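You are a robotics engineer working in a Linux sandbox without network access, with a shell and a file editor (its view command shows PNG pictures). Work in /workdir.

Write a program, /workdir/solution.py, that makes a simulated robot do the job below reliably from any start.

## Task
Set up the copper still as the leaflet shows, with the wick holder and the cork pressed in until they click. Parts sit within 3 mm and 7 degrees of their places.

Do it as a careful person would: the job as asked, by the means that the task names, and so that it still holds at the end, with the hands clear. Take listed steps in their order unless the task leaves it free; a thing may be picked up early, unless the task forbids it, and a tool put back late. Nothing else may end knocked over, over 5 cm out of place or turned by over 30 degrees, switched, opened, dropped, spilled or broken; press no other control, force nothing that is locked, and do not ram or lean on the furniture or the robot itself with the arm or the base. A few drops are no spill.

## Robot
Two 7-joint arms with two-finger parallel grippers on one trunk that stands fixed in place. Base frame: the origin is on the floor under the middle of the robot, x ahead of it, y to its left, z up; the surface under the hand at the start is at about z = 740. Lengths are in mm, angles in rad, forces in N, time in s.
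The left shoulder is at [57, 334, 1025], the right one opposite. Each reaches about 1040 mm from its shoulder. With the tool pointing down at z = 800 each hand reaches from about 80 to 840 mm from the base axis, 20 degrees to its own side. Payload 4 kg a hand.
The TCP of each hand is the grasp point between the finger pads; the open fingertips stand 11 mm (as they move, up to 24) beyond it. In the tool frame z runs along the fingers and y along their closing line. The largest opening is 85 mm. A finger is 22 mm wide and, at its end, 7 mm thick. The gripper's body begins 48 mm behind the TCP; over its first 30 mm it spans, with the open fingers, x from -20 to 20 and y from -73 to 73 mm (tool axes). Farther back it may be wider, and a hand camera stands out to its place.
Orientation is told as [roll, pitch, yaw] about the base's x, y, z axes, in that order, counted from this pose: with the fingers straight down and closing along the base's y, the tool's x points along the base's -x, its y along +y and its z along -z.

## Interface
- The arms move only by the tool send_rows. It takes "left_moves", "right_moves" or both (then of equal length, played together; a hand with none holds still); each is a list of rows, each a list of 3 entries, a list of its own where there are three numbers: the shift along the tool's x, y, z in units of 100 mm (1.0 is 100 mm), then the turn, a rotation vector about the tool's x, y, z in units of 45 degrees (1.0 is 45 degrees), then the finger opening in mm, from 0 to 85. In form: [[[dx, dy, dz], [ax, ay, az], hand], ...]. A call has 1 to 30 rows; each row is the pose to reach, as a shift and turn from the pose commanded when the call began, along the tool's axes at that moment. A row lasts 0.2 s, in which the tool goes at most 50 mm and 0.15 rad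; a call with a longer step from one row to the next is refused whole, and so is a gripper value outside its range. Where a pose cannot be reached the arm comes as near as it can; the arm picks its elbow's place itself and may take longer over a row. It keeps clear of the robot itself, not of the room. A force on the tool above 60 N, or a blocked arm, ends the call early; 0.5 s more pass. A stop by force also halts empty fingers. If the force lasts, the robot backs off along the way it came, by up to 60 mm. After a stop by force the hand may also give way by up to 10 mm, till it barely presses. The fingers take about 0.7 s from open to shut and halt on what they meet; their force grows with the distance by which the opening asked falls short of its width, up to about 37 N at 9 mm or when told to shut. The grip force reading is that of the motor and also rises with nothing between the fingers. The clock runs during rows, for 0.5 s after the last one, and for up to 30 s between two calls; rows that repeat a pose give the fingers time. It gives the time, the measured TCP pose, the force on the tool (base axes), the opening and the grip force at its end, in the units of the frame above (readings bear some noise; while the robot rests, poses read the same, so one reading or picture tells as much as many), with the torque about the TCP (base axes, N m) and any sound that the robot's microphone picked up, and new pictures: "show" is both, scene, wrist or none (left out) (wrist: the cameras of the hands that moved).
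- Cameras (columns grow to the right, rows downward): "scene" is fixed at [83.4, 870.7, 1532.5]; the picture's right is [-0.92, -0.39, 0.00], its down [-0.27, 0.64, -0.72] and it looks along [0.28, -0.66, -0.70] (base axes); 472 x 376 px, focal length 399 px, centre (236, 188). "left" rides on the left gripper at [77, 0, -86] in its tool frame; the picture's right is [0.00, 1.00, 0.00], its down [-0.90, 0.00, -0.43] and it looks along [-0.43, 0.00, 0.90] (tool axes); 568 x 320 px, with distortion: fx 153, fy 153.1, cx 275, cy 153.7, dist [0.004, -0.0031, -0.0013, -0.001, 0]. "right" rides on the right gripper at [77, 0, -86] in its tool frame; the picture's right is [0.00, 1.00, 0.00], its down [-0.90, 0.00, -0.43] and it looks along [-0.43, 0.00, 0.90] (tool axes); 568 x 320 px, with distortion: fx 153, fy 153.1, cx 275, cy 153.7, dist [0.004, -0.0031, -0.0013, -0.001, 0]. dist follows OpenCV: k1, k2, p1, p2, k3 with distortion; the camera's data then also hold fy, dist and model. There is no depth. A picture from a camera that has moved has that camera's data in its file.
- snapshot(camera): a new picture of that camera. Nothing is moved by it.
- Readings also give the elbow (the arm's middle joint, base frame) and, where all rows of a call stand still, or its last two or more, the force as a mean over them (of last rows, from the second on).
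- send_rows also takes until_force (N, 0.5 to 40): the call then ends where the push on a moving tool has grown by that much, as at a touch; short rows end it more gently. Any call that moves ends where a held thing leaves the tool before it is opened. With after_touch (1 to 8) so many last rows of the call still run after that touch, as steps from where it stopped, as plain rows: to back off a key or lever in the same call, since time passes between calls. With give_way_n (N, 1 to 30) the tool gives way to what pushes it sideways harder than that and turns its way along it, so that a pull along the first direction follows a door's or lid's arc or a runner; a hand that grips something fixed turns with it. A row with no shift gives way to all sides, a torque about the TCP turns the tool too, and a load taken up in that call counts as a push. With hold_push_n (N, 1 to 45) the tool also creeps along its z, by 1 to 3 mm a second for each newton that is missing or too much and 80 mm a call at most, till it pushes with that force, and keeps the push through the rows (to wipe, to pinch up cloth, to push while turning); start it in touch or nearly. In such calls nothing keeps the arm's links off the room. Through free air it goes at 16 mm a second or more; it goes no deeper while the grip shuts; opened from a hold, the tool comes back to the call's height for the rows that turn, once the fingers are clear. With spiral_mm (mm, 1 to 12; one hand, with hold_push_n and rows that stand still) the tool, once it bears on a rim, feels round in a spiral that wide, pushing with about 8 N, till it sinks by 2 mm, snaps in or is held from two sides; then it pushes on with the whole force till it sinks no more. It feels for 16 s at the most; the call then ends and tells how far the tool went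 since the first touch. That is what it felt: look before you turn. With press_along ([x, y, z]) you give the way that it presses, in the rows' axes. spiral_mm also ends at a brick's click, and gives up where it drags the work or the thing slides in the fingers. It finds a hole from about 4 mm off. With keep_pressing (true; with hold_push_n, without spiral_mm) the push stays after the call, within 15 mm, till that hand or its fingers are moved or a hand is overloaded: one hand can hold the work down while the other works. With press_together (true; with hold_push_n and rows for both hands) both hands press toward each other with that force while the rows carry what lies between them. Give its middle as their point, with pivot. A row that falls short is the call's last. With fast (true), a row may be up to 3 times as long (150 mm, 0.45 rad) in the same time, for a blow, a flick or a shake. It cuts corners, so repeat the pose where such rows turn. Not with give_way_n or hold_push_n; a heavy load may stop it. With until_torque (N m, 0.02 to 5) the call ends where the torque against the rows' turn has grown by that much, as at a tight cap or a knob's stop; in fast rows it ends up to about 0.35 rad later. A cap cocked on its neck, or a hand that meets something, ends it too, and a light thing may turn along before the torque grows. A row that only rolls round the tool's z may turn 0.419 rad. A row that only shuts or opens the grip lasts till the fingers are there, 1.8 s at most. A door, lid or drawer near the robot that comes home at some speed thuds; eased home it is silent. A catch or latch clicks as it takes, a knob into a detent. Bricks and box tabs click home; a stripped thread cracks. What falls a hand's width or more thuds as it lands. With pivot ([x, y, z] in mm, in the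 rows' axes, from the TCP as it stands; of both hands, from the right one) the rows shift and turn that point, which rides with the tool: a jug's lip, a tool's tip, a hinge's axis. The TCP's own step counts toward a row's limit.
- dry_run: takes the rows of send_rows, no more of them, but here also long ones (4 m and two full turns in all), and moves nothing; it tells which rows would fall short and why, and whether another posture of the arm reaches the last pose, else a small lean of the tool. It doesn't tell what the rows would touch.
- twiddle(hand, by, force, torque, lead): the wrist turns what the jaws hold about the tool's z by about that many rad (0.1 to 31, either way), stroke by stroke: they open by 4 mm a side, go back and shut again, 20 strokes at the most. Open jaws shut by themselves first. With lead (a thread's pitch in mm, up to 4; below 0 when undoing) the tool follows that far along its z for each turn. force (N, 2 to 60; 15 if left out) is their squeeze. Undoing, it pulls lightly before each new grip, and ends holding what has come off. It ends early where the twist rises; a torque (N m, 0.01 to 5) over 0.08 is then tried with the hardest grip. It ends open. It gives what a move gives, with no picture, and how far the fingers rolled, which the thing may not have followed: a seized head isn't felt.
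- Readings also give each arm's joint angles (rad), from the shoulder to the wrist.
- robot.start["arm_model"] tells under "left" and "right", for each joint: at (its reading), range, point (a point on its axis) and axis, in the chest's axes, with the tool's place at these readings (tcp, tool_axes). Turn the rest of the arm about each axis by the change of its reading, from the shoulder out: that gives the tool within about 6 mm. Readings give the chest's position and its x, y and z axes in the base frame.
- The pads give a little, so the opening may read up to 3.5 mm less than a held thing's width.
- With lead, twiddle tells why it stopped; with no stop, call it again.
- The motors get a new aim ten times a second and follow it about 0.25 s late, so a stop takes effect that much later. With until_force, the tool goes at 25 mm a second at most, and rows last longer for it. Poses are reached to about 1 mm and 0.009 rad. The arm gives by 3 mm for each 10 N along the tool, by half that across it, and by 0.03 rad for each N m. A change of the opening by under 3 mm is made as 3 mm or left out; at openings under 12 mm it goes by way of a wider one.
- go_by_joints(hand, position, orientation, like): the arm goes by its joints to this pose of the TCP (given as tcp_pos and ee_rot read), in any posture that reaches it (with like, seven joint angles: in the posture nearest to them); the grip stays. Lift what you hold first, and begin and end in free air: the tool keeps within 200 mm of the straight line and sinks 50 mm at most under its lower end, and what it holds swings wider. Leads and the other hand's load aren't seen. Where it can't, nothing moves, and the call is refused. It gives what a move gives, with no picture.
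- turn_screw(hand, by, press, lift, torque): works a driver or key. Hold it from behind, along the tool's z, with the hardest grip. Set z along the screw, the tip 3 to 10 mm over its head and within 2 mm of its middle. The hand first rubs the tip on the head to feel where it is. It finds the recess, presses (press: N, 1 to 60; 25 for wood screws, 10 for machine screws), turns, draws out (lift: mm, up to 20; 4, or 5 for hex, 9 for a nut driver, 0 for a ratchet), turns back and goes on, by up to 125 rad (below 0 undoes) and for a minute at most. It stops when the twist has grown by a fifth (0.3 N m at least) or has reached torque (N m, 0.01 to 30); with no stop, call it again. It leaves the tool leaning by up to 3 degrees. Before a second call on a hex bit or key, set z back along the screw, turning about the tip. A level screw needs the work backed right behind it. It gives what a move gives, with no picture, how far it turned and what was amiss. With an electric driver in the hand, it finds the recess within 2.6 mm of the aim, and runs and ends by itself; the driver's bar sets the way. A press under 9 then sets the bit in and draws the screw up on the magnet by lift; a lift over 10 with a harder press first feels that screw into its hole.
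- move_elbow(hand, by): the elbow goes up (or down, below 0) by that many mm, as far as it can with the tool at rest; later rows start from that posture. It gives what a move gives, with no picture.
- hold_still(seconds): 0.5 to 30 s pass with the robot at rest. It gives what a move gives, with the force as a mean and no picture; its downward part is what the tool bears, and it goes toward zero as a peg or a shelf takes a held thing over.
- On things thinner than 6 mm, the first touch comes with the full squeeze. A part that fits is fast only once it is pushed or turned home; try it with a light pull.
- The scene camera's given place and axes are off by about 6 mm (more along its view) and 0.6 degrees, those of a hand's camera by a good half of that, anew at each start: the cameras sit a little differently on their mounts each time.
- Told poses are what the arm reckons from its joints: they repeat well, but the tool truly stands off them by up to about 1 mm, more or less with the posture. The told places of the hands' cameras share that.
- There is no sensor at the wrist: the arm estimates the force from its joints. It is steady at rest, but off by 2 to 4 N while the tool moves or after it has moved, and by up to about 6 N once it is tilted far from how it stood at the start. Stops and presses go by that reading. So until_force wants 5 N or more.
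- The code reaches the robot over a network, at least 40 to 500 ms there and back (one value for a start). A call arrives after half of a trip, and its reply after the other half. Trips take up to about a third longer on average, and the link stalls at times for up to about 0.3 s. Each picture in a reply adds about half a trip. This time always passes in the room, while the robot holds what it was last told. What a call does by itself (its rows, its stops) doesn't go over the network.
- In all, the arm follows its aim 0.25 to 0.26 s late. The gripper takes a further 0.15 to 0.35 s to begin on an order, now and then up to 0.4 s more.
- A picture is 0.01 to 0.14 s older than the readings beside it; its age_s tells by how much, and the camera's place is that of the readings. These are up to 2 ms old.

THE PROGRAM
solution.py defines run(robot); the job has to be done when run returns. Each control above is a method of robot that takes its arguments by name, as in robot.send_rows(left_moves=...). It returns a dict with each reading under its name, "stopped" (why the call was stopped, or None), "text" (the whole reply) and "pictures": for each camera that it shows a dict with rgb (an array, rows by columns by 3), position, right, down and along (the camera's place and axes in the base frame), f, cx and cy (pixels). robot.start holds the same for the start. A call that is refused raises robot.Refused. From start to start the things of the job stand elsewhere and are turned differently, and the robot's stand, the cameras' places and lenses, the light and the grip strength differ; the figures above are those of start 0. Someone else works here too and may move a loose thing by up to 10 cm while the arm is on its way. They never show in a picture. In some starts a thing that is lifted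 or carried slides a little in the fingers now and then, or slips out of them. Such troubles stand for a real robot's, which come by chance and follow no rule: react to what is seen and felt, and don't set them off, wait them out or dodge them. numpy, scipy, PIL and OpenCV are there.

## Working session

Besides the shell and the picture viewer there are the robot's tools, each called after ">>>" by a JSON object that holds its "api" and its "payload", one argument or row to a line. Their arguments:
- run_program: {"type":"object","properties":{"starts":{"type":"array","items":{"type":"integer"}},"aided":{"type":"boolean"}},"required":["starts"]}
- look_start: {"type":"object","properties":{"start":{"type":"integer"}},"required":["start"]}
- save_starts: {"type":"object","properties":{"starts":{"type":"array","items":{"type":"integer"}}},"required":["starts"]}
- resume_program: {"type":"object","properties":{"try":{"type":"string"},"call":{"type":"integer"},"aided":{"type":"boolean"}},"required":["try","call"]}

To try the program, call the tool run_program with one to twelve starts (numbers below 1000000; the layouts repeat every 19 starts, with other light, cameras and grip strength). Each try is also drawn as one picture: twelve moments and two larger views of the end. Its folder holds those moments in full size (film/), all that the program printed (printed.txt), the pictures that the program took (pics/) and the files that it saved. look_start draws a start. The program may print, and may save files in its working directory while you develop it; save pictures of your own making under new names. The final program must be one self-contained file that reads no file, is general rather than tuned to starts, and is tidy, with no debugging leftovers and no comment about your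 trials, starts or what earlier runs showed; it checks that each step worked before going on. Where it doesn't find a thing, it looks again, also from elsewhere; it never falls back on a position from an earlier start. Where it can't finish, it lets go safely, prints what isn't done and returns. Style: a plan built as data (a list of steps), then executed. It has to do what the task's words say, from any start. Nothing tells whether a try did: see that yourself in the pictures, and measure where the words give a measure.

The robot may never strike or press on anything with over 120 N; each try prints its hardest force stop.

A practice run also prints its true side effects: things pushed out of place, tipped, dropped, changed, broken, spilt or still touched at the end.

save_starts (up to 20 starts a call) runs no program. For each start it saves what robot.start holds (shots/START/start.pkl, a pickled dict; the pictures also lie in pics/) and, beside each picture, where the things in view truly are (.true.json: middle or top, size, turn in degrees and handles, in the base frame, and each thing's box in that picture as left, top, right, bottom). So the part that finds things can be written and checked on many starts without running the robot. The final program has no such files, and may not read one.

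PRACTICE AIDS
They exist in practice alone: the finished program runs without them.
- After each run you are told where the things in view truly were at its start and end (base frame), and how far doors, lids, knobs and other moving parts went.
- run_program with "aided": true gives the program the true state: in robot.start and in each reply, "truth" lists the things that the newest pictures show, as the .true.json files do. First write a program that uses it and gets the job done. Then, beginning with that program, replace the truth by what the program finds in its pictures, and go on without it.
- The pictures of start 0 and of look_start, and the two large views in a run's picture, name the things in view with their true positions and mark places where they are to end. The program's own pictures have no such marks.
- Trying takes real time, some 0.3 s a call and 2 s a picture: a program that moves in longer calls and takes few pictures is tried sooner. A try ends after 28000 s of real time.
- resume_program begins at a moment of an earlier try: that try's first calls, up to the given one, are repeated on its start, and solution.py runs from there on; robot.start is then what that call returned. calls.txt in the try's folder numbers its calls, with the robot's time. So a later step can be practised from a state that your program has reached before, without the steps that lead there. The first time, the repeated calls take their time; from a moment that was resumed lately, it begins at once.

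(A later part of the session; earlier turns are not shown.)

```bash
cd /workdir; cat src/75_grasp.py src/80_plan.py
```

```text
# ---------------------------------------------------------------- choosing how to take a part

@dataclass(eq=False)
class Hold:
    """One way of having a part in the fingers: the tool's pose in the part's frame, the part's width,
    and the middle of where the pads touch it."""
    cost: float
    shape: Shape
    tool: np.ndarray
    width: float
    pivot: np.ndarray

    @cached_property
    def clean(self):
        """Whether nothing but the pads touches the part."""
        boxes = np.vstack([finger_boxes(self.width + 3), HAND_BOXES])
        return box_clearance(boxes, carry(inverse(self.tool), self.shape.points)) > 1


@dataclass
class Berth:
    """Where a part is while it is taken or let go of, and how wide the fingers open there."""
    cost: float
    place: np.ndarray
    opening: float


@dataclass
class Transfer:
    """Which hand takes a part how, where from and where to."""
    cost: float
    hand: Hand
    hold: Hold
    start: Berth
    end: Berth


@lru_cache(maxsize=None)
def holds_of(kind):
    """The ways in which the pads get a good line on a part, in families that have the tool turned alike."""
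    families = []
    for grip in kind.grips:
        line, tip = np.linspace(grip.start, grip.end, 60), fingertip(grip.width)
        span = np.linalg.norm(line[-1] - line[0])
        step = 1.5 if span < 14 else 3.0
        offsets = np.array(list(itertools.product(np.arange(-12, 13, step), (0,), np.arange(-3, 9 + min(span, 20), step))))
        for flip, lean in itertools.product((0, np.pi) if kind.period or not grip.leans else (0,),
                                            np.arange(-10, 11) / 4 if grip.leans else (0,)):
            axes, family = turn(grip.turned) @ tool_axes(flip, lean), []
            x, _, z = np.moveaxis((line - line[-1]) @ axes - offsets[:, None], -1, 0)
            touches = (np.abs(x) < PAD - 1) & (z < -1) & (z > -30)
            for i in np.flatnonzero(touches.mean(1) * span > 5):
                aside, deep = x[i, touches[i]].mean(), -z[i, touches[i]].mean()
                cost = 10 / (touches[i].mean() * span) + abs(aside) / 15 + 1 / deep + deep / 100
                family.append(Hold(cost, kind.shape, pose(line[-1] + axes @ (offsets[i] - UP * tip), axes),
                                   grip.width, line[touches[i]].mean(0)))
            families.append(sorted(family, key=lambda hold: hold.cost))
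    return [family for family in families if family]


def spins_of(kind, place):
    """The poses that a part at this place has when it is turned into itself."""
    if kind.period:
        return [place @ pose(yaw=yaw) for yaw in np.arange(0, WHOLE - 0.1, kind.period)]
    level, count = (np.arctan2(place[2, 1], place[2, 0]), 96) if tilt_of(place) > 0.1 else (-yaw_of(place), 36)
    return [place @ pose(yaw=level + yaw) for yaw in np.arange(count) * WHOLE / count]


@lru_cache(maxsize=None)
def hand_skin(width, opening):
    """Points on the open fingers; and on the whole hand, with the fingertips as they close to a width."""
    fingers = np.vstack([skin(*box, 4.0) for box in finger_boxes(opening)[[0, 1, 5, 6]]])
    coarse = np.vstack([finger_boxes(opening)[[2, 3, 4, 7, 8, 9]], HAND_BOXES]) + [[-3], [3]]
    others = [skin(*box, 4.0) for box in finger_boxes(width)[::5]] + [skin(*box, 12.0) for box in coarse]
    return len(fingers), np.vstack([fingers, *others]).T.astype(np.float32)


class Site:
    """A place where a part is to be taken or left, straight from above.  It keeps how high
    the hand has to stay round it, for several clearances."""
    CLEARANCES, DREADS = (1.5, 3, 5, 8), (np.inf, 4.0, 1.0, 0.3, 0.0)
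    SPAN = 330

    def __init__(self, room, thing, place, rise=50.0):
        self.kind, self.rise = KINDS[thing.name], rise
        self.places = np.array(spins_of(self.kind, place))
        self.corner = np.r_[place[:2, 3] - self.SPAN - 0.5, 0]
        others = self.relief(np.vstack([body.points + UP * 2 * body.margin for body in room.bodies([thing])]), 13)
        self.heights = np.stack([cv2.dilate(others, disc(c)).ravel() + c / 2.5 for c in self.CLEARANCES])
        self.own = cv2.dilate(self.relief(carry(place, thing.shape.points), 5), disc(1)).ravel()
        self.turns, self.strain, self.berth = map(lru_cache(maxsize=None), (self.turns, self.strain, self.berth))

    def relief(self, points, gap):
        """The greatest height of the points over each square millimetre, with narrow gaps closed."""
        heights = np.full((2 * self.SPAN,) * 2, TABLE, np.float32)
        cells = (points - self.corner)[:, :2].astype(int)
        within = ((cells >= 0) & (cells < 2 * self.SPAN)).all(1)
        np.maximum.at(heights, tuple(cells[within].T), points[within, 2].astype(np.float32))
        return cv2.morphologyEx(heights, cv2.MORPH_CLOSE, np.ones((gap, gap)))

    def crowding(self, tool, width, opening):
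        """What it costs that the hand comes near to things."""
        fingers, points = hand_skin(width, opening)
        x, y, z = np.float32(tool[:3, :3]) @ points + np.float32(tool[:3, 3] - self.corner)[:, None]
        cells = x.astype(int) * 2 * self.SPAN + y.astype(int)
        if (z[:fingers] < self.own.take(cells[:fingers])).any():
            return np.inf
        return self.DREADS[(z > self.heights.take(cells, axis=1, mode="clip")).all(1).sum()]

    def turns(self, hand, lead):
        """The part's spins that suit a family of holds, the likeliest first, with what their slants cost."""
        tools = self.places @ lead.tool
        outward = unit((tools[0, :3, 3] - hand.chain.shoulder) * (1, 1, 0))
        tilts, rolls = np.arccos(np.clip(-tools[:, 2, 2], -1, 1)), np.abs(tools[:, 2, 1])
        costs = 0.7 * tilts ** 2 + 0.1 * (1 - tools[:, :3, 0] @ outward) + 5 * rolls ** 2
        return [(costs[i], i) for i in np.argsort(costs) if tilts[i] < 1.65 and rolls[i] < 0.55]

    def strain(self, hand, lead, spin):
        """What the arm's posture costs for a family of holds, down there and above."""
        tools = [shifted(self.places[spin] @ lead.tool, UP * up) for up in (self.rise, 0)]
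        if not hand.chain.in_reach(tools[0]) or hand.clearance(tools[0], HAND_BOXES) < ROOMY + 2:
            return np.inf
        postures = [hand.chain.posture(tool) for tool in tools]
        for margin, cost in ((25, 0.0), (8, 2.5)):
            ease = min(hand.ease(joints, margin) for joints in postures)
            if ease > 0:
                return cost + 2 * max(0, 0.55 - ease) if ease > LEEWAY else np.inf
        return np.inf

    def berth(self, hand, lead, hold):
        """The best way for a hand to be here with a hold, or None."""
        best, limit = None, 8.0
        tips = carry(hold.tool, corners(finger_boxes(hold.width)[::5]).reshape(-1, 3))
        lowest = (self.places[:, 2, :3] @ tips.T).min(1) + self.places[:, 2, 3]
        for slant, spin in self.turns(hand, lead):
            if slant >= limit:
                break
            base = slant + self.strain(hand, lead, spin) if lowest[spin] > TABLE + 0.6 else np.inf
            for extra, pinch in ((6, 1.2), (10, 0.3), (15, 0.0)):
                if base + pinch < limit:
                    opening = min(max(hold.width + extra, 14), 85)
                    cost = base + pinch + self.crowding(self.places[spin] @ hold.tool, hold.width, opening)
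                    if cost < limit:
                        best, limit = Berth(cost, self.places[spin], opening), cost - 0.03
        return best


def plan_transfer(hands, here, there, limit, backward=False):
    """The best way under the limit for one of the hands to bring a part from one site to another, or None.
    backward: the second site is the likelier one to rule a hold out."""
    best, options = None, []
    for family, hand in itertools.product(holds_of(here.kind), hands):
        turns = [site.turns(hand, family[0]) for site in (here, there)]
        if all(turns):
            whim = hand.failures // 2 * (1 + np.sin(1e3 * family[0].cost * hand.failures))      # after failures, try otherwise
            options.append((family[0].cost + turns[0][0][0] + turns[1][0][0] + whim, family, hand))
    for least, family, hand in sorted(options, key=first):
        sites, lead = (there, here) if backward else (here, there), family[0]
        if least >= limit or not all(any(site.strain(hand, lead, spin) < np.inf for _, spin in site.turns(hand, lead))
                                     for site in sites):
            continue
        for hold in family:
            cost, berths = least + hold.cost - lead.cost, []
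            for site in sites:
                berth = cost < limit and hold.clean and site.berth(hand, lead, hold)
                cost += berth.cost - site.turns(hand, lead)[0][0] if berth else np.inf
                berths.append(berth)
            if cost < limit:
                best, limit = Transfer(cost, hand, hold, *berths[::-1 if backward else 1]), 0.93 * cost
    return best


def free_spots(room, thing):
    """Open places on the table, those that are roomy and near to the thing first."""
    others = np.vstack([body.points[::3, :2] for body in room.bodies([thing])])
    low, high = room.table.min(0) + 70, room.table.max(0) - 110
    grid = np.stack(np.meshgrid(*[np.arange(a, b, 25) for a, b in zip(low, high)]), -1).reshape(-1, 2)
    free = cKDTree(others).query(grid)[0] - thing.shape.reach
    worth = (np.minimum(free, 110) - np.linalg.norm(grid - thing.middle[:2], axis=1) / 8
             - np.maximum(np.linalg.norm(np.abs(grid) - (57, 250), axis=1) - 520, 0))
    spots = []
    for i in np.argsort(-worth):
        if free[i] > 20 and len(spots) < 6 and all(np.linalg.norm(grid[i] - spot) > 90 for spot in spots):
            spots.append(grid[i])
    return spots


def plan_relay(hands, thing, here, there, limit):
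    """The best way to set a thing down in the open so that it can be brought on from there, or None."""
    best, room, kind = None, hands[0].room, here.kind
    rests = sorted(kind.rests, key=lambda rest: abs(tilt_of(rest) - min(tilt_of(thing.pose), np.pi / 2)))
    for rest, spot in itertools.product(rests, free_spots(room, thing)):
        for yaw in np.arange(0, max(kind.period_at(rest), 0.1), np.pi / 3):
            place = pose(yaw=yaw) @ rest
            place[:3, 3] += (*(spot - carry(place, kind.shape.middle)[:2]), TABLE)
            stop = Site(room, thing, place)
            relay = plan_transfer(hands, here, stop, limit - 1.5)
            onward = relay and plan_transfer(hands, stop, there, limit - relay.cost, backward=True)
            if onward:
                best, limit = relay, 0.9 * (relay.cost + onward.cost)
                best.total = relay.cost + onward.cost  # DEV
        if best:
            return best
    return None


# ---------------------------------------------------------------- the plan

@dataclass(frozen=True)
class Step:
    """A part, the things that take it, where its origin ends on the board, and how deep it goes into them."""
    part: str
    onto: tuple
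    seat: tuple
    depth: float
    clicks: bool = False


ATTEMPTS = 10      # at each step

PLAN = [
    Step("lamp", ("board",), (BOILER_X, 0, 18), 3.5),
    Step("flask", ("board",), (COOLER_X, 0, 18), 3.5),
    Step("wick holder", ("lamp",), (BOILER_X, 0, 37), 8, clicks=True),
    Step("funnel", ("flask",), (COOLER_X, 0, 56), 12),
    *[Step(leg, ("board",), tuple(socket), 12) for leg, socket in zip(LEGS, thirds(52, BOILER_X, 20))],
    Step("trivet", ("board",), (BOILER_X, 0, 72), 12),
    Step("tripod", ("board",), (COOLER_X, 0, 18), 8),
    Step("boiler", ("trivet",), (BOILER_X, 0, 76), 8),
    Step("can", ("tripod",), (COOLER_X, 0, 102), 8),
    Step("sieve", ("boiler",), (BOILER_X, 0, 131), 14),
    Step("coil", ("can",), (COOLER_X, 0, 92), 20),
    Step("column", ("boiler",), (BOILER_X, 0, 135), 10),
    Step("lid", ("coil",), (COOLER_X, 0, 190), 28),
    Step("basket", ("column",), (BOILER_X, 0, 153), 38),
    Step("dome", ("column",), (BOILER_X, 0, 181), 10),
    Step("pipe", ("dome", "coil"), (5, 0, 209), 10),
    Step("cork", ("pipe",), (BOILER_X, 0, 258), 9, clicks=True),
    Step("thermometer", ("cork",), (BOILER_X, 0, 258), 22)]
```

```bash
cd /workdir; cat src/00_head.py src/10_shape.py src/20_models.py src/25_gripper.py
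```

```text
"""Sets up the copper still as its leaflet shows.

Lengths are in mm and angles in rad.  A pose is a 4 x 4 matrix.  The file goes
from shapes, over seeing and moving, to the plan (PLAN) and its execution (run).
"""
import contextlib
import itertools
from dataclasses import dataclass, field, replace
from functools import cached_property, lru_cache, partial
from operator import itemgetter

import cv2
import numpy as np
from scipy.spatial import cKDTree
from scipy.spatial.transform import Rotation

TABLE = 740.0
UP = np.array([0.0, 0.0, 1.0])
first = itemgetter(0)


# ---------------------------------------------------------------- poses

def unit(v):
    v = np.asarray(v, float)
    return v / np.maximum(np.linalg.norm(v, axis=-1, keepdims=True), 1e-12)


def wrap(angle, period=2 * np.pi):
    return (angle + period / 2) % period - period / 2


def turn(vector):
    return cv2.Rodrigues(np.asarray(vector, float))[0]


def turn_vector(rotation):
    return Rotation.from_matrix(rotation).as_rotvec()


def pose(position=(0, 0, 0), rotation=None, yaw=0.0):
    result = np.eye(4)
    result[:3, :3] = turn(UP * yaw) if rotation is None else rotation
    result[:3, 3] = position
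    return result


def inverse(p):
    return pose(-p[:3, :3].T @ p[:3, 3], p[:3, :3].T)


def carry(p, points):
    return np.asarray(points, float) @ p[:3, :3].T + p[:3, 3]


def shifted(p, by):
    return pose(p[:3, 3] + by, p[:3, :3])


def yaw_of(p):
    return np.arctan2(p[1, 0], p[0, 0])


def heading_of(tool):
    """The yaw of a tool, as tool_axes takes it."""
    return np.arctan2(-tool[0, 1], tool[1, 1])


def tilt_of(p):
    return np.arccos(np.clip(p[2, 2], -1, 1))


def across(axis):
    """Two unit vectors at right angles to the axis and to each other."""
    one = unit(np.cross([0, 1, 0] if abs(axis[1]) < 0.9 else [1, 0, 0], axis))
    return one, np.cross(axis, one)


def tool_axes(yaw, lean=0.0):
    """The tool's axes; with a lean above 0 the fingers point along the yaw."""
    return turn(UP * yaw) @ turn([0, -lean, 0]) @ np.diag([-1.0, 1.0, -1.0])


# ---------------------------------------------------------------- shapes

GREEN, WOOD, COPPER, BRASS, IRON, STEEL, WHITE, BLUE, PURPLE, HOLE = range(10)
SHINY = (COPPER, BRASS, STEEL)


def mirrors_table(rays, normals, up):
    """Where a shiny face with these normals shows the table rather than its own colour."""
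    return (rays - 2 * (rays * normals).sum(-1, keepdims=True) * normals) @ up < -0.05


@dataclass
class Lathe:
    """A turned surface: rows (radius, height, material of the face that follows),
    outward along the underside, up the outside and inward over the top."""
    rows: list
    origin: tuple = (0, 0, 0)
    axis: tuple = (0, 0, 1)
    exact: bool = True      # False: only a stand-in for the true surface, with no edges to fit


@dataclass
class Block:
    low: tuple
    high: tuple
    material: int


def rod(start, end, radius, material):
    along = np.subtract(end, start)
    length = np.linalg.norm(along)
    return Lathe([(radius, 0, material), (radius, length, material)], np.array(start, float), along / length)


def skin(low, high, step):
    """Points on the faces of a box, a step apart at most."""
    ticks = [np.linspace(a, b, int((b - a) / step) + 2) for a, b in zip(low, high)]
    grid = np.stack(np.meshgrid(*ticks), -1).reshape(-1, 3)
    return grid[((grid == low) | (grid == high)).any(1)]


class Shape:
    """Turned surfaces and blocks in a frame of their own."""

    def __init__(self, *pieces):
        self.lathes = [p for p in pieces if isinstance(p, Lathe)]
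        self.blocks = [p for p in pieces if isinstance(p, Block)]
        faces = []
        for lathe in self.lathes:
            axis = unit(lathe.axis)
            for (r0, z0, material), (r1, z1, _) in zip(lathe.rows, lathe.rows[1:]):
                faces.append([*(lathe.origin + axis * z0), *axis, r0, r1 - r0, (z1 - z0) or 2e-3, material])
        faces = np.array(faces).reshape(-1, 10)
        self.base, self.axis = faces[:, :3], faces[:, 3:6]
        self.radius, self.widening, self.rise = faces[:, 6:9].T
        self.materials = np.r_[faces[:, 9], [b.material for b in self.blocks], -1].astype(int)
        self.points = self._surface(3.0)
        self.middle = (self.points.min(0) + self.points.max(0)) / 2
        self.reach = np.linalg.norm(self.points - self.middle, axis=1).max()

    def _surface(self, step):
        clouds = []
        for base, axis, r, dr, dz in zip(self.base, self.axis, self.radius, self.widening, self.rise):
            e1, e2 = across(axis)
            for s in np.linspace(0, 1, int(np.hypot(dr, dz) / step) + 2):
                a = np.linspace(0, 2 * np.pi, int(6.3 * (r + s * dr) / step) + 1, endpoint=False)[:, None]
                clouds.append(base + axis * s * dz + (r + s * dr) * (np.cos(a) * e1 + np.sin(a) * e2))
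        for block in self.blocks:
            clouds.append(skin(block.low, block.high, max(step, np.linalg.norm(np.subtract(block.high, block.low)) / 55)))
        cloud = np.vstack(clouds)
        return cloud[np.unique(np.round(cloud / (0.7 * step)), axis=0, return_index=True)[1]]

    def cast(self, eye, rays):
        """Distance to and number of the face that each unit ray meets first (inf and -1 for none)."""
        offset = eye - self.base
        oz, dz = (offset * self.axis).sum(1), rays @ self.axis.T
        slope = self.widening / self.rise
        r0 = self.radius + slope * oz
        a = 1 - dz ** 2 * (1 + slope ** 2)
        b = rays @ offset.T - dz * (oz + slope * r0)
        c = (offset ** 2).sum(1) - oz ** 2 - r0 ** 2
        with np.errstate(all="ignore"):
            root = np.sqrt(b * b - a * c)
            hits = np.full(a.shape, np.inf)
            for t in ((-b - root) / a, (-b + root) / a):
                s = (oz + t * dz) / self.rise
                hits = np.where((s >= 0) & (s <= 1) & (t > 0) & (t < hits), t, hits)
            columns = [hits]
            for block in self.blocks:
                t0, t1 = (block.low - eye) / rays, (block.high - eye) / rays
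                enter, leave = np.minimum(t0, t1).max(1), np.maximum(t0, t1).min(1)
                columns.append(np.where((enter <= leave) & (enter > 0), enter, np.inf)[:, None])
        hits = np.hstack(columns)
        distance = hits.min(1)
        return distance, np.where(np.isfinite(distance), hits.argmin(1), -1)

    def normals(self, points, faces):
        """The outward normals at points on turned faces."""
        faces = np.clip(faces, 0, len(self.base) - 1)
        offsets, axes = points - self.base[faces], self.axis[faces]
        outward = unit(offsets - axes * (offsets * axes).sum(1, keepdims=True))
        return unit(outward * self.rise[faces, None] - axes * self.widening[faces, None])

    def outline(self, eye, up, step):
        """Points on the creases and the contour that face the eye, the lines' ways there,
        and how plainly they show (up to 1)."""
        points, ways, plain = [], [], []

        def line(start, end, how_plain=1.0):
            count = max(1, int(np.linalg.norm(end - start) / step))
            points.append(start + np.outer((np.arange(count) + 0.5) / count, end - start))
            ways.append(np.tile(unit(end - start), (count, 1)))
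            plain.append(np.full(count, how_plain))

        for lathe in (lathe for lathe in self.lathes if lathe.exact):
            axis = unit(lathe.axis)
            e1, e2 = across(axis)
            rows = np.array(lathe.rows, float)
            local = np.array([e1, e2, axis]) @ (eye - lathe.origin)
            away, bearing = np.hypot(local[0], local[1]) + 1e-9, np.arctan2(local[1], local[0])
            run = unit(np.diff(rows[:, :2], axis=0))
            limit = run[:, 1] * rows[:-1, 0] + run[:, 0] * (local[2] - rows[:-1, 1])
            for i, (r, z, material) in enumerate(rows):
                if r > 0.5 and 0 < i < len(run):
                    a = np.linspace(0, 2 * np.pi, max(8, int(6.3 * r / step)), endpoint=False)
                    facing = [run[k, 1] * away * np.cos(a - bearing) > limit[k] for k in (i - 1, i)]
                    crease = run[i - 1] @ run[i] < 0.75 or rows[i - 1, 2] != material
                    shows = (facing[0] | facing[1]) if crease else (facing[0] != facing[1])
                    out = np.outer(np.cos(a[shows]), e1) + np.outer(np.sin(a[shows]), e2)
                    points.append(lathe.origin + axis * z + r * out)
                    ways.append(np.outer(np.cos(a[shows]), e2) - np.outer(np.sin(a[shows]), e1))
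                    rays, bright = unit(points[-1] - eye), False
                    for k, seen in zip((i - 1, i), facing):
                        normals = out * run[k, 1] - axis * run[k, 0]
                        dim = mirrors_table(rays, normals, up) if rows[k, 2] in SHINY else normals @ up < 0.2
                        bright = bright | (seen[shows] & ~dim)
                    plain.append(np.where(bright, 1.0, 0.25))
                if i < len(run) and run[i, 1] > 0 and abs(limit[i]) < run[i, 1] * away:
                    for side in (-1, 1):
                        a = bearing + side * np.arccos(limit[i] / (run[i, 1] * away))
                        out = np.cos(a) * e1 + np.sin(a) * e2
                        line(*(lathe.origin + axis * h + out * q for q, h, _ in rows[i:i + 2]),
                             0.6 if material in SHINY else 1.0)
        for block in self.blocks:
            (x0, y0, _), (x1, y1, top) = block.low, block.high
            corners = np.array([[x0, y0, top], [x1, y0, top], [x1, y1, top], [x0, y1, top]], float)
            for i in range(4):
                line(corners[i - 1], corners[i])
        points, ways, plain = np.vstack(points), np.vstack(ways), np.concatenate(plain)
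        distance = np.linalg.norm(points - eye, axis=1)
        shows = self.cast(eye, unit(points - eye))[0] > distance - 1.5
        return points[shows], ways[shows], plain[shows]



# ---------------------------------------------------------------- the kit, as measured

def turned(*rows):
    return Shape(Lathe(list(rows)))


def thirds(radius, x=0.0, z=0.0):
    return [np.array([x + radius * np.cos(a), radius * np.sin(a), z]) for a in np.radians([90, 210, 330])]


def collar(outer, inner, low, high, material, origin=(0, 0, 0), chamfer=0.0):
    bore = [(inner + chamfer, high, material), (inner, high - chamfer, HOLE)] if chamfer else [(inner, high, material)]
    return Lathe([(outer, low, material), (outer, high, material), *bore, (inner, low, HOLE)], origin)


def drilled(x, radius, z):
    return Lathe([(radius + 1, z + 0.1, WOOD), (radius, z + 0.1, HOLE), (0, z + 0.1, HOLE)], (x, 0, 0))


def joined(*placed):
    """One shape out of pairs of a shape and where its origin lies."""
    return Shape(*[replace(lathe, origin=np.add(lathe.origin, at)) for shape, at in placed for lathe in shape.lathes],
                 *[Block(np.add(block.low, at), np.add(block.high, at), block.material)
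                   for shape, at in placed for block in shape.blocks])


BOILER_X, COOLER_X = -62.0, 72.0
BOARD = Shape(
    Block((-134.2, -69.35, 0), (134.2, 69.35, 17.7), WOOD),
    collar(25.7, 23.4, 18, 21.5, BRASS, (BOILER_X, 0, 0)),
    collar(20.8, 18.4, 18, 21.5, BRASS, (COOLER_X, 0, 0)),
    *[collar(9, 5, 18, 32, BRASS, at, 1.5) for at in thirds(52, BOILER_X)],
    *[collar(8.2, 4.6, 18, 26, BRASS, at, 1.5) for at in thirds(38, COOLER_X)])
LEG_RACK = Shape(Block((-66.5, -17, 0), (253.5, 17, 26), WOOD),
                 *[drilled(x, r, 26) for x, r in ((93, 6.6), (140, 6.6), (187, 2.6), (234, 4.8))])
PIPE_RACK = Shape(Block((-89.3, -26, 0), (155, 26, 30.5), WOOD), drilled(127, 4.5, 30.5),
                  Lathe([(10, 30.5, WOOD), (10, 54, WOOD)], (-67, 0, 0), exact=False))
LEAFLET = Shape(Block((0, -210, -220), (302, 210, 0), STEEL))
LEAFLET_FOOT = Shape(Block((0, -210, -1), (110, 210, 0), STEEL))
LEAFLET_REST = pose((0, 0, 10), turn([0, -1.04, 0]))

LAMP = turned((0, 0, BRASS), (22, 0, BRASS), (22, 13, BRASS), (20.5, 16, BRASS), (10.2, 19, BRASS),
              (10.2, 27, BRASS), (7, 27, HOLE), (7, 18, HOLE), (0, 18, HOLE))
FLASK = turned((0, 0, BLUE), (17, 0, BLUE), (17, 32, BLUE), (15, 36, BLUE), (9, 42, BLUE), (9, 50, BLUE),
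               (5.4, 50, HOLE), (5.4, 30, HOLE), (0, 30, HOLE))
WICK = turned((0, 0, BRASS), (5.3, 0, BRASS), (6.3, 1, BRASS), (6.3, 8, BRASS), (9, 8, BRASS), (9, 18, BRASS),
              (3.9, 18, STEEL), (3.9, 25, STEEL), (0, 25, STEEL))
FUNNEL = turned((0, 0, STEEL), (4, 0, STEEL), (4, 12, STEEL), (8, 12, STEEL), (17, 24, STEEL), (17, 33, STEEL),
                (15, 33, STEEL), (15, 26, STEEL), (9, 17, STEEL), (0, 13, STEEL))
LEG = turned((0, 0, IRON), (4.5, 0, IRON), (4.5, 12, IRON), (7.4, 12, IRON), (7.4, 52, IRON), (4.5, 52, IRON),
             (4.5, 62.8, IRON), (3.3, 64, IRON), (0, 64, IRON))
TRIVET = Shape(collar(44.7, 40, 0, 11.7, IRON), *[collar(9.5, 5.4, 0, 11.7, IRON, at) for at in thirds(52)])
TRIPOD = Shape(
    Lathe([(20.2, 81, IRON), (28.2, 81, IRON), (28.2, 92, IRON), (20.2, 92, IRON), (20.2, 81, IRON)]),
    *[rod(a, b, 3.8, IRON) for foot, knee, hip in zip(thirds(38), thirds(38, z=20), thirds(27, z=83))
      for a, b in ((foot, knee), (knee, hip))])
BOILER = turned((0, 0, COPPER), (38, 0, COPPER), (38, 7, COPPER), (43.5, 7, COPPER), (46.6, 15, COPPER),
                (48.5, 23, COPPER), (49, 31, COPPER), (45.2, 39, COPPER), (39.3, 46, COPPER), (29, 53, BRASS),
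                (29, 69, BRASS), (27, 69, BRASS), (26.8, 55.2, BRASS), (22.9, 55.2, COPPER), (0, 55, COPPER))
CAN = turned((0, 0, COPPER), (20, 0, COPPER), (20, 8, COPPER), (29.3, 8, COPPER), (29.3, 86, BRASS),
             (29.3, 94, BRASS), (26.9, 94, COPPER), (26.9, 10, COPPER), (0, 10, COPPER))
SIEVE = turned((0, 0, STEEL), (26, 0, STEEL), (26, 3, STEEL), (6, 3, STEEL), (6, 17, STEEL), (0, 17, STEEL))
COIL = Shape(
    Lathe([(0, 0, BRASS), (3.5, 0, BRASS), (3.5, 22.5, BRASS), (10.5, 22.5, BRASS), (10.5, 25.5, BRASS), (0, 25.5, BRASS)]),
    Lathe([(0, 29, COPPER), (20.5, 32, COPPER), (20.5, 89, COPPER), (8, 92, COPPER)], exact=False),
    Lathe([(8.9, 92, BRASS), (8.9, 126, BRASS), (6, 126, HOLE), (6, 116, HOLE), (0, 116, HOLE)]))
COLUMN = turned((19.6, 0, BRASS), (25.5, 0, BRASS), (25.5, 10, BRASS), (29, 10, COPPER), (29, 56, COPPER),
                (27, 56, COPPER), (27, 18, COPPER), (19.6, 18, HOLE), (19.6, 0, HOLE))
LID = turned((9.4, 0, BRASS), (25.5, 0, BRASS), (25.5, 6, BRASS), (29.5, 6, BRASS), (29.5, 8.5, BRASS),
             (13.8, 8.5, BRASS), (13.8, 19.5, BRASS), (9.4, 19.5, HOLE), (9.4, 0, HOLE))
BASKET = turned((0, 0, STEEL), (24, 0, HOLE), (24, 23.3, PURPLE), (6, 23.3, HOLE), (6, 46, STEEL), (0, 46, STEEL))
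DOME = turned((0, 0, BRASS), (25.5, 0, BRASS), (25.5, 10, BRASS), (29, 10, COPPER), (33.1, 18, COPPER),
              (35, 24, COPPER), (32.3, 30, COPPER), (28, 36, COPPER), (10.4, 46.9, BRASS), (10.4, 60, BRASS),
              (6.6, 60, HOLE), (6.6, 48, HOLE), (0, 48, HOLE))
PIPE_RUN = [(-58, 0, 41.5), (-7.3, 0, 48.8), (57.5, 0, 43.4), (67, 0, 35.2), (67, 0, 18)]
PIPE_HEAD = Shape(
    Lathe([(0, 22, BRASS), (5.5, 22, BRASS), (5.5, 32, BRASS), (10.2, 32, BRASS), (10.2, 58, BRASS),
           (6.3, 58, HOLE), (6.3, 49, HOLE), (0, 49, HOLE)], (-67, 0, 0)))
PIPE = Shape(
    *PIPE_HEAD.lathes,
    *[rod(a, b, 5, COPPER) for a, b in zip(PIPE_RUN, PIPE_RUN[1:])],
    Lathe([(0, 0, BRASS), (4.2, 0, BRASS), (4.2, 9, BRASS), (8.5, 9, BRASS), (8.5, 18, BRASS), (0, 18, BRASS)], (67, 0, 0)))
CORK = turned((0, 0, WOOD), (5.2, 0, WOOD), (6.2, 1, WOOD), (6.2, 9, WOOD), (9.4, 9, WOOD), (9.4, 22, WOOD),
              (3.8, 22, WOOD), (2.5, 20.5, HOLE), (0, 20.5, HOLE))
THERMOMETER = turned((0, 0, STEEL), (2, 0, STEEL), (2, 22, STEEL), (14.7, 22, STEEL), (14.7, 32, WHITE), (0, 32, WHITE))


# ---------------------------------------------------------------- the gripper

CAMERA_AT = np.array([77.0, 0.0, -86.0])
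PAD = 11.0      # half the width of a finger


def fingertip(gap):
    """How far the fingertips stand beyond the TCP at this opening."""
    return np.sqrt(57.15 ** 2 - (gap / 2 - 4.9) ** 2) - 32


def finger_boxes(gap):
    """Boxes (low and high corner, in the tool's frame) round the fingers and their links."""
    g, t = gap / 2, fingertip(gap)
    one = np.array([[(-PAD, g, t - 20), (PAD, g + 7.5, t)],
                    [(-PAD, g, t - 38), (PAD, g + 13, t - 20)],
                    [(-19.5, g + 1, t - 46), (19.5, g + 24, t - 36)],
                    [(-19.5, max(g - 12, 0), t - 58), (19.5, g + 32, t - 46)],
                    [(-19.5, 0, -95), (19.5, max(g + 32, 62), t - 58)]])
    other = one * [1, -1, 1]
    other[:, :, 1] = other[:, ::-1, 1]
    return np.vstack([one, other])


HAND_BOXES = np.array([[(-38, -43, -150), (38, 43, -64)],       # the gripper's body
                       [(-54, -20, -128), (-38, 20, -78)],      # its plug
                       [(38, -22, -128), (102, 22, -76)],       # its camera
                       [(-46, -48, -190), (90, 48, -140)]])     # the wrist's flange


def corners(boxes):
    return boxes[:, list(itertools.product((0, 1), repeat=3)), [0, 1, 2]]
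```

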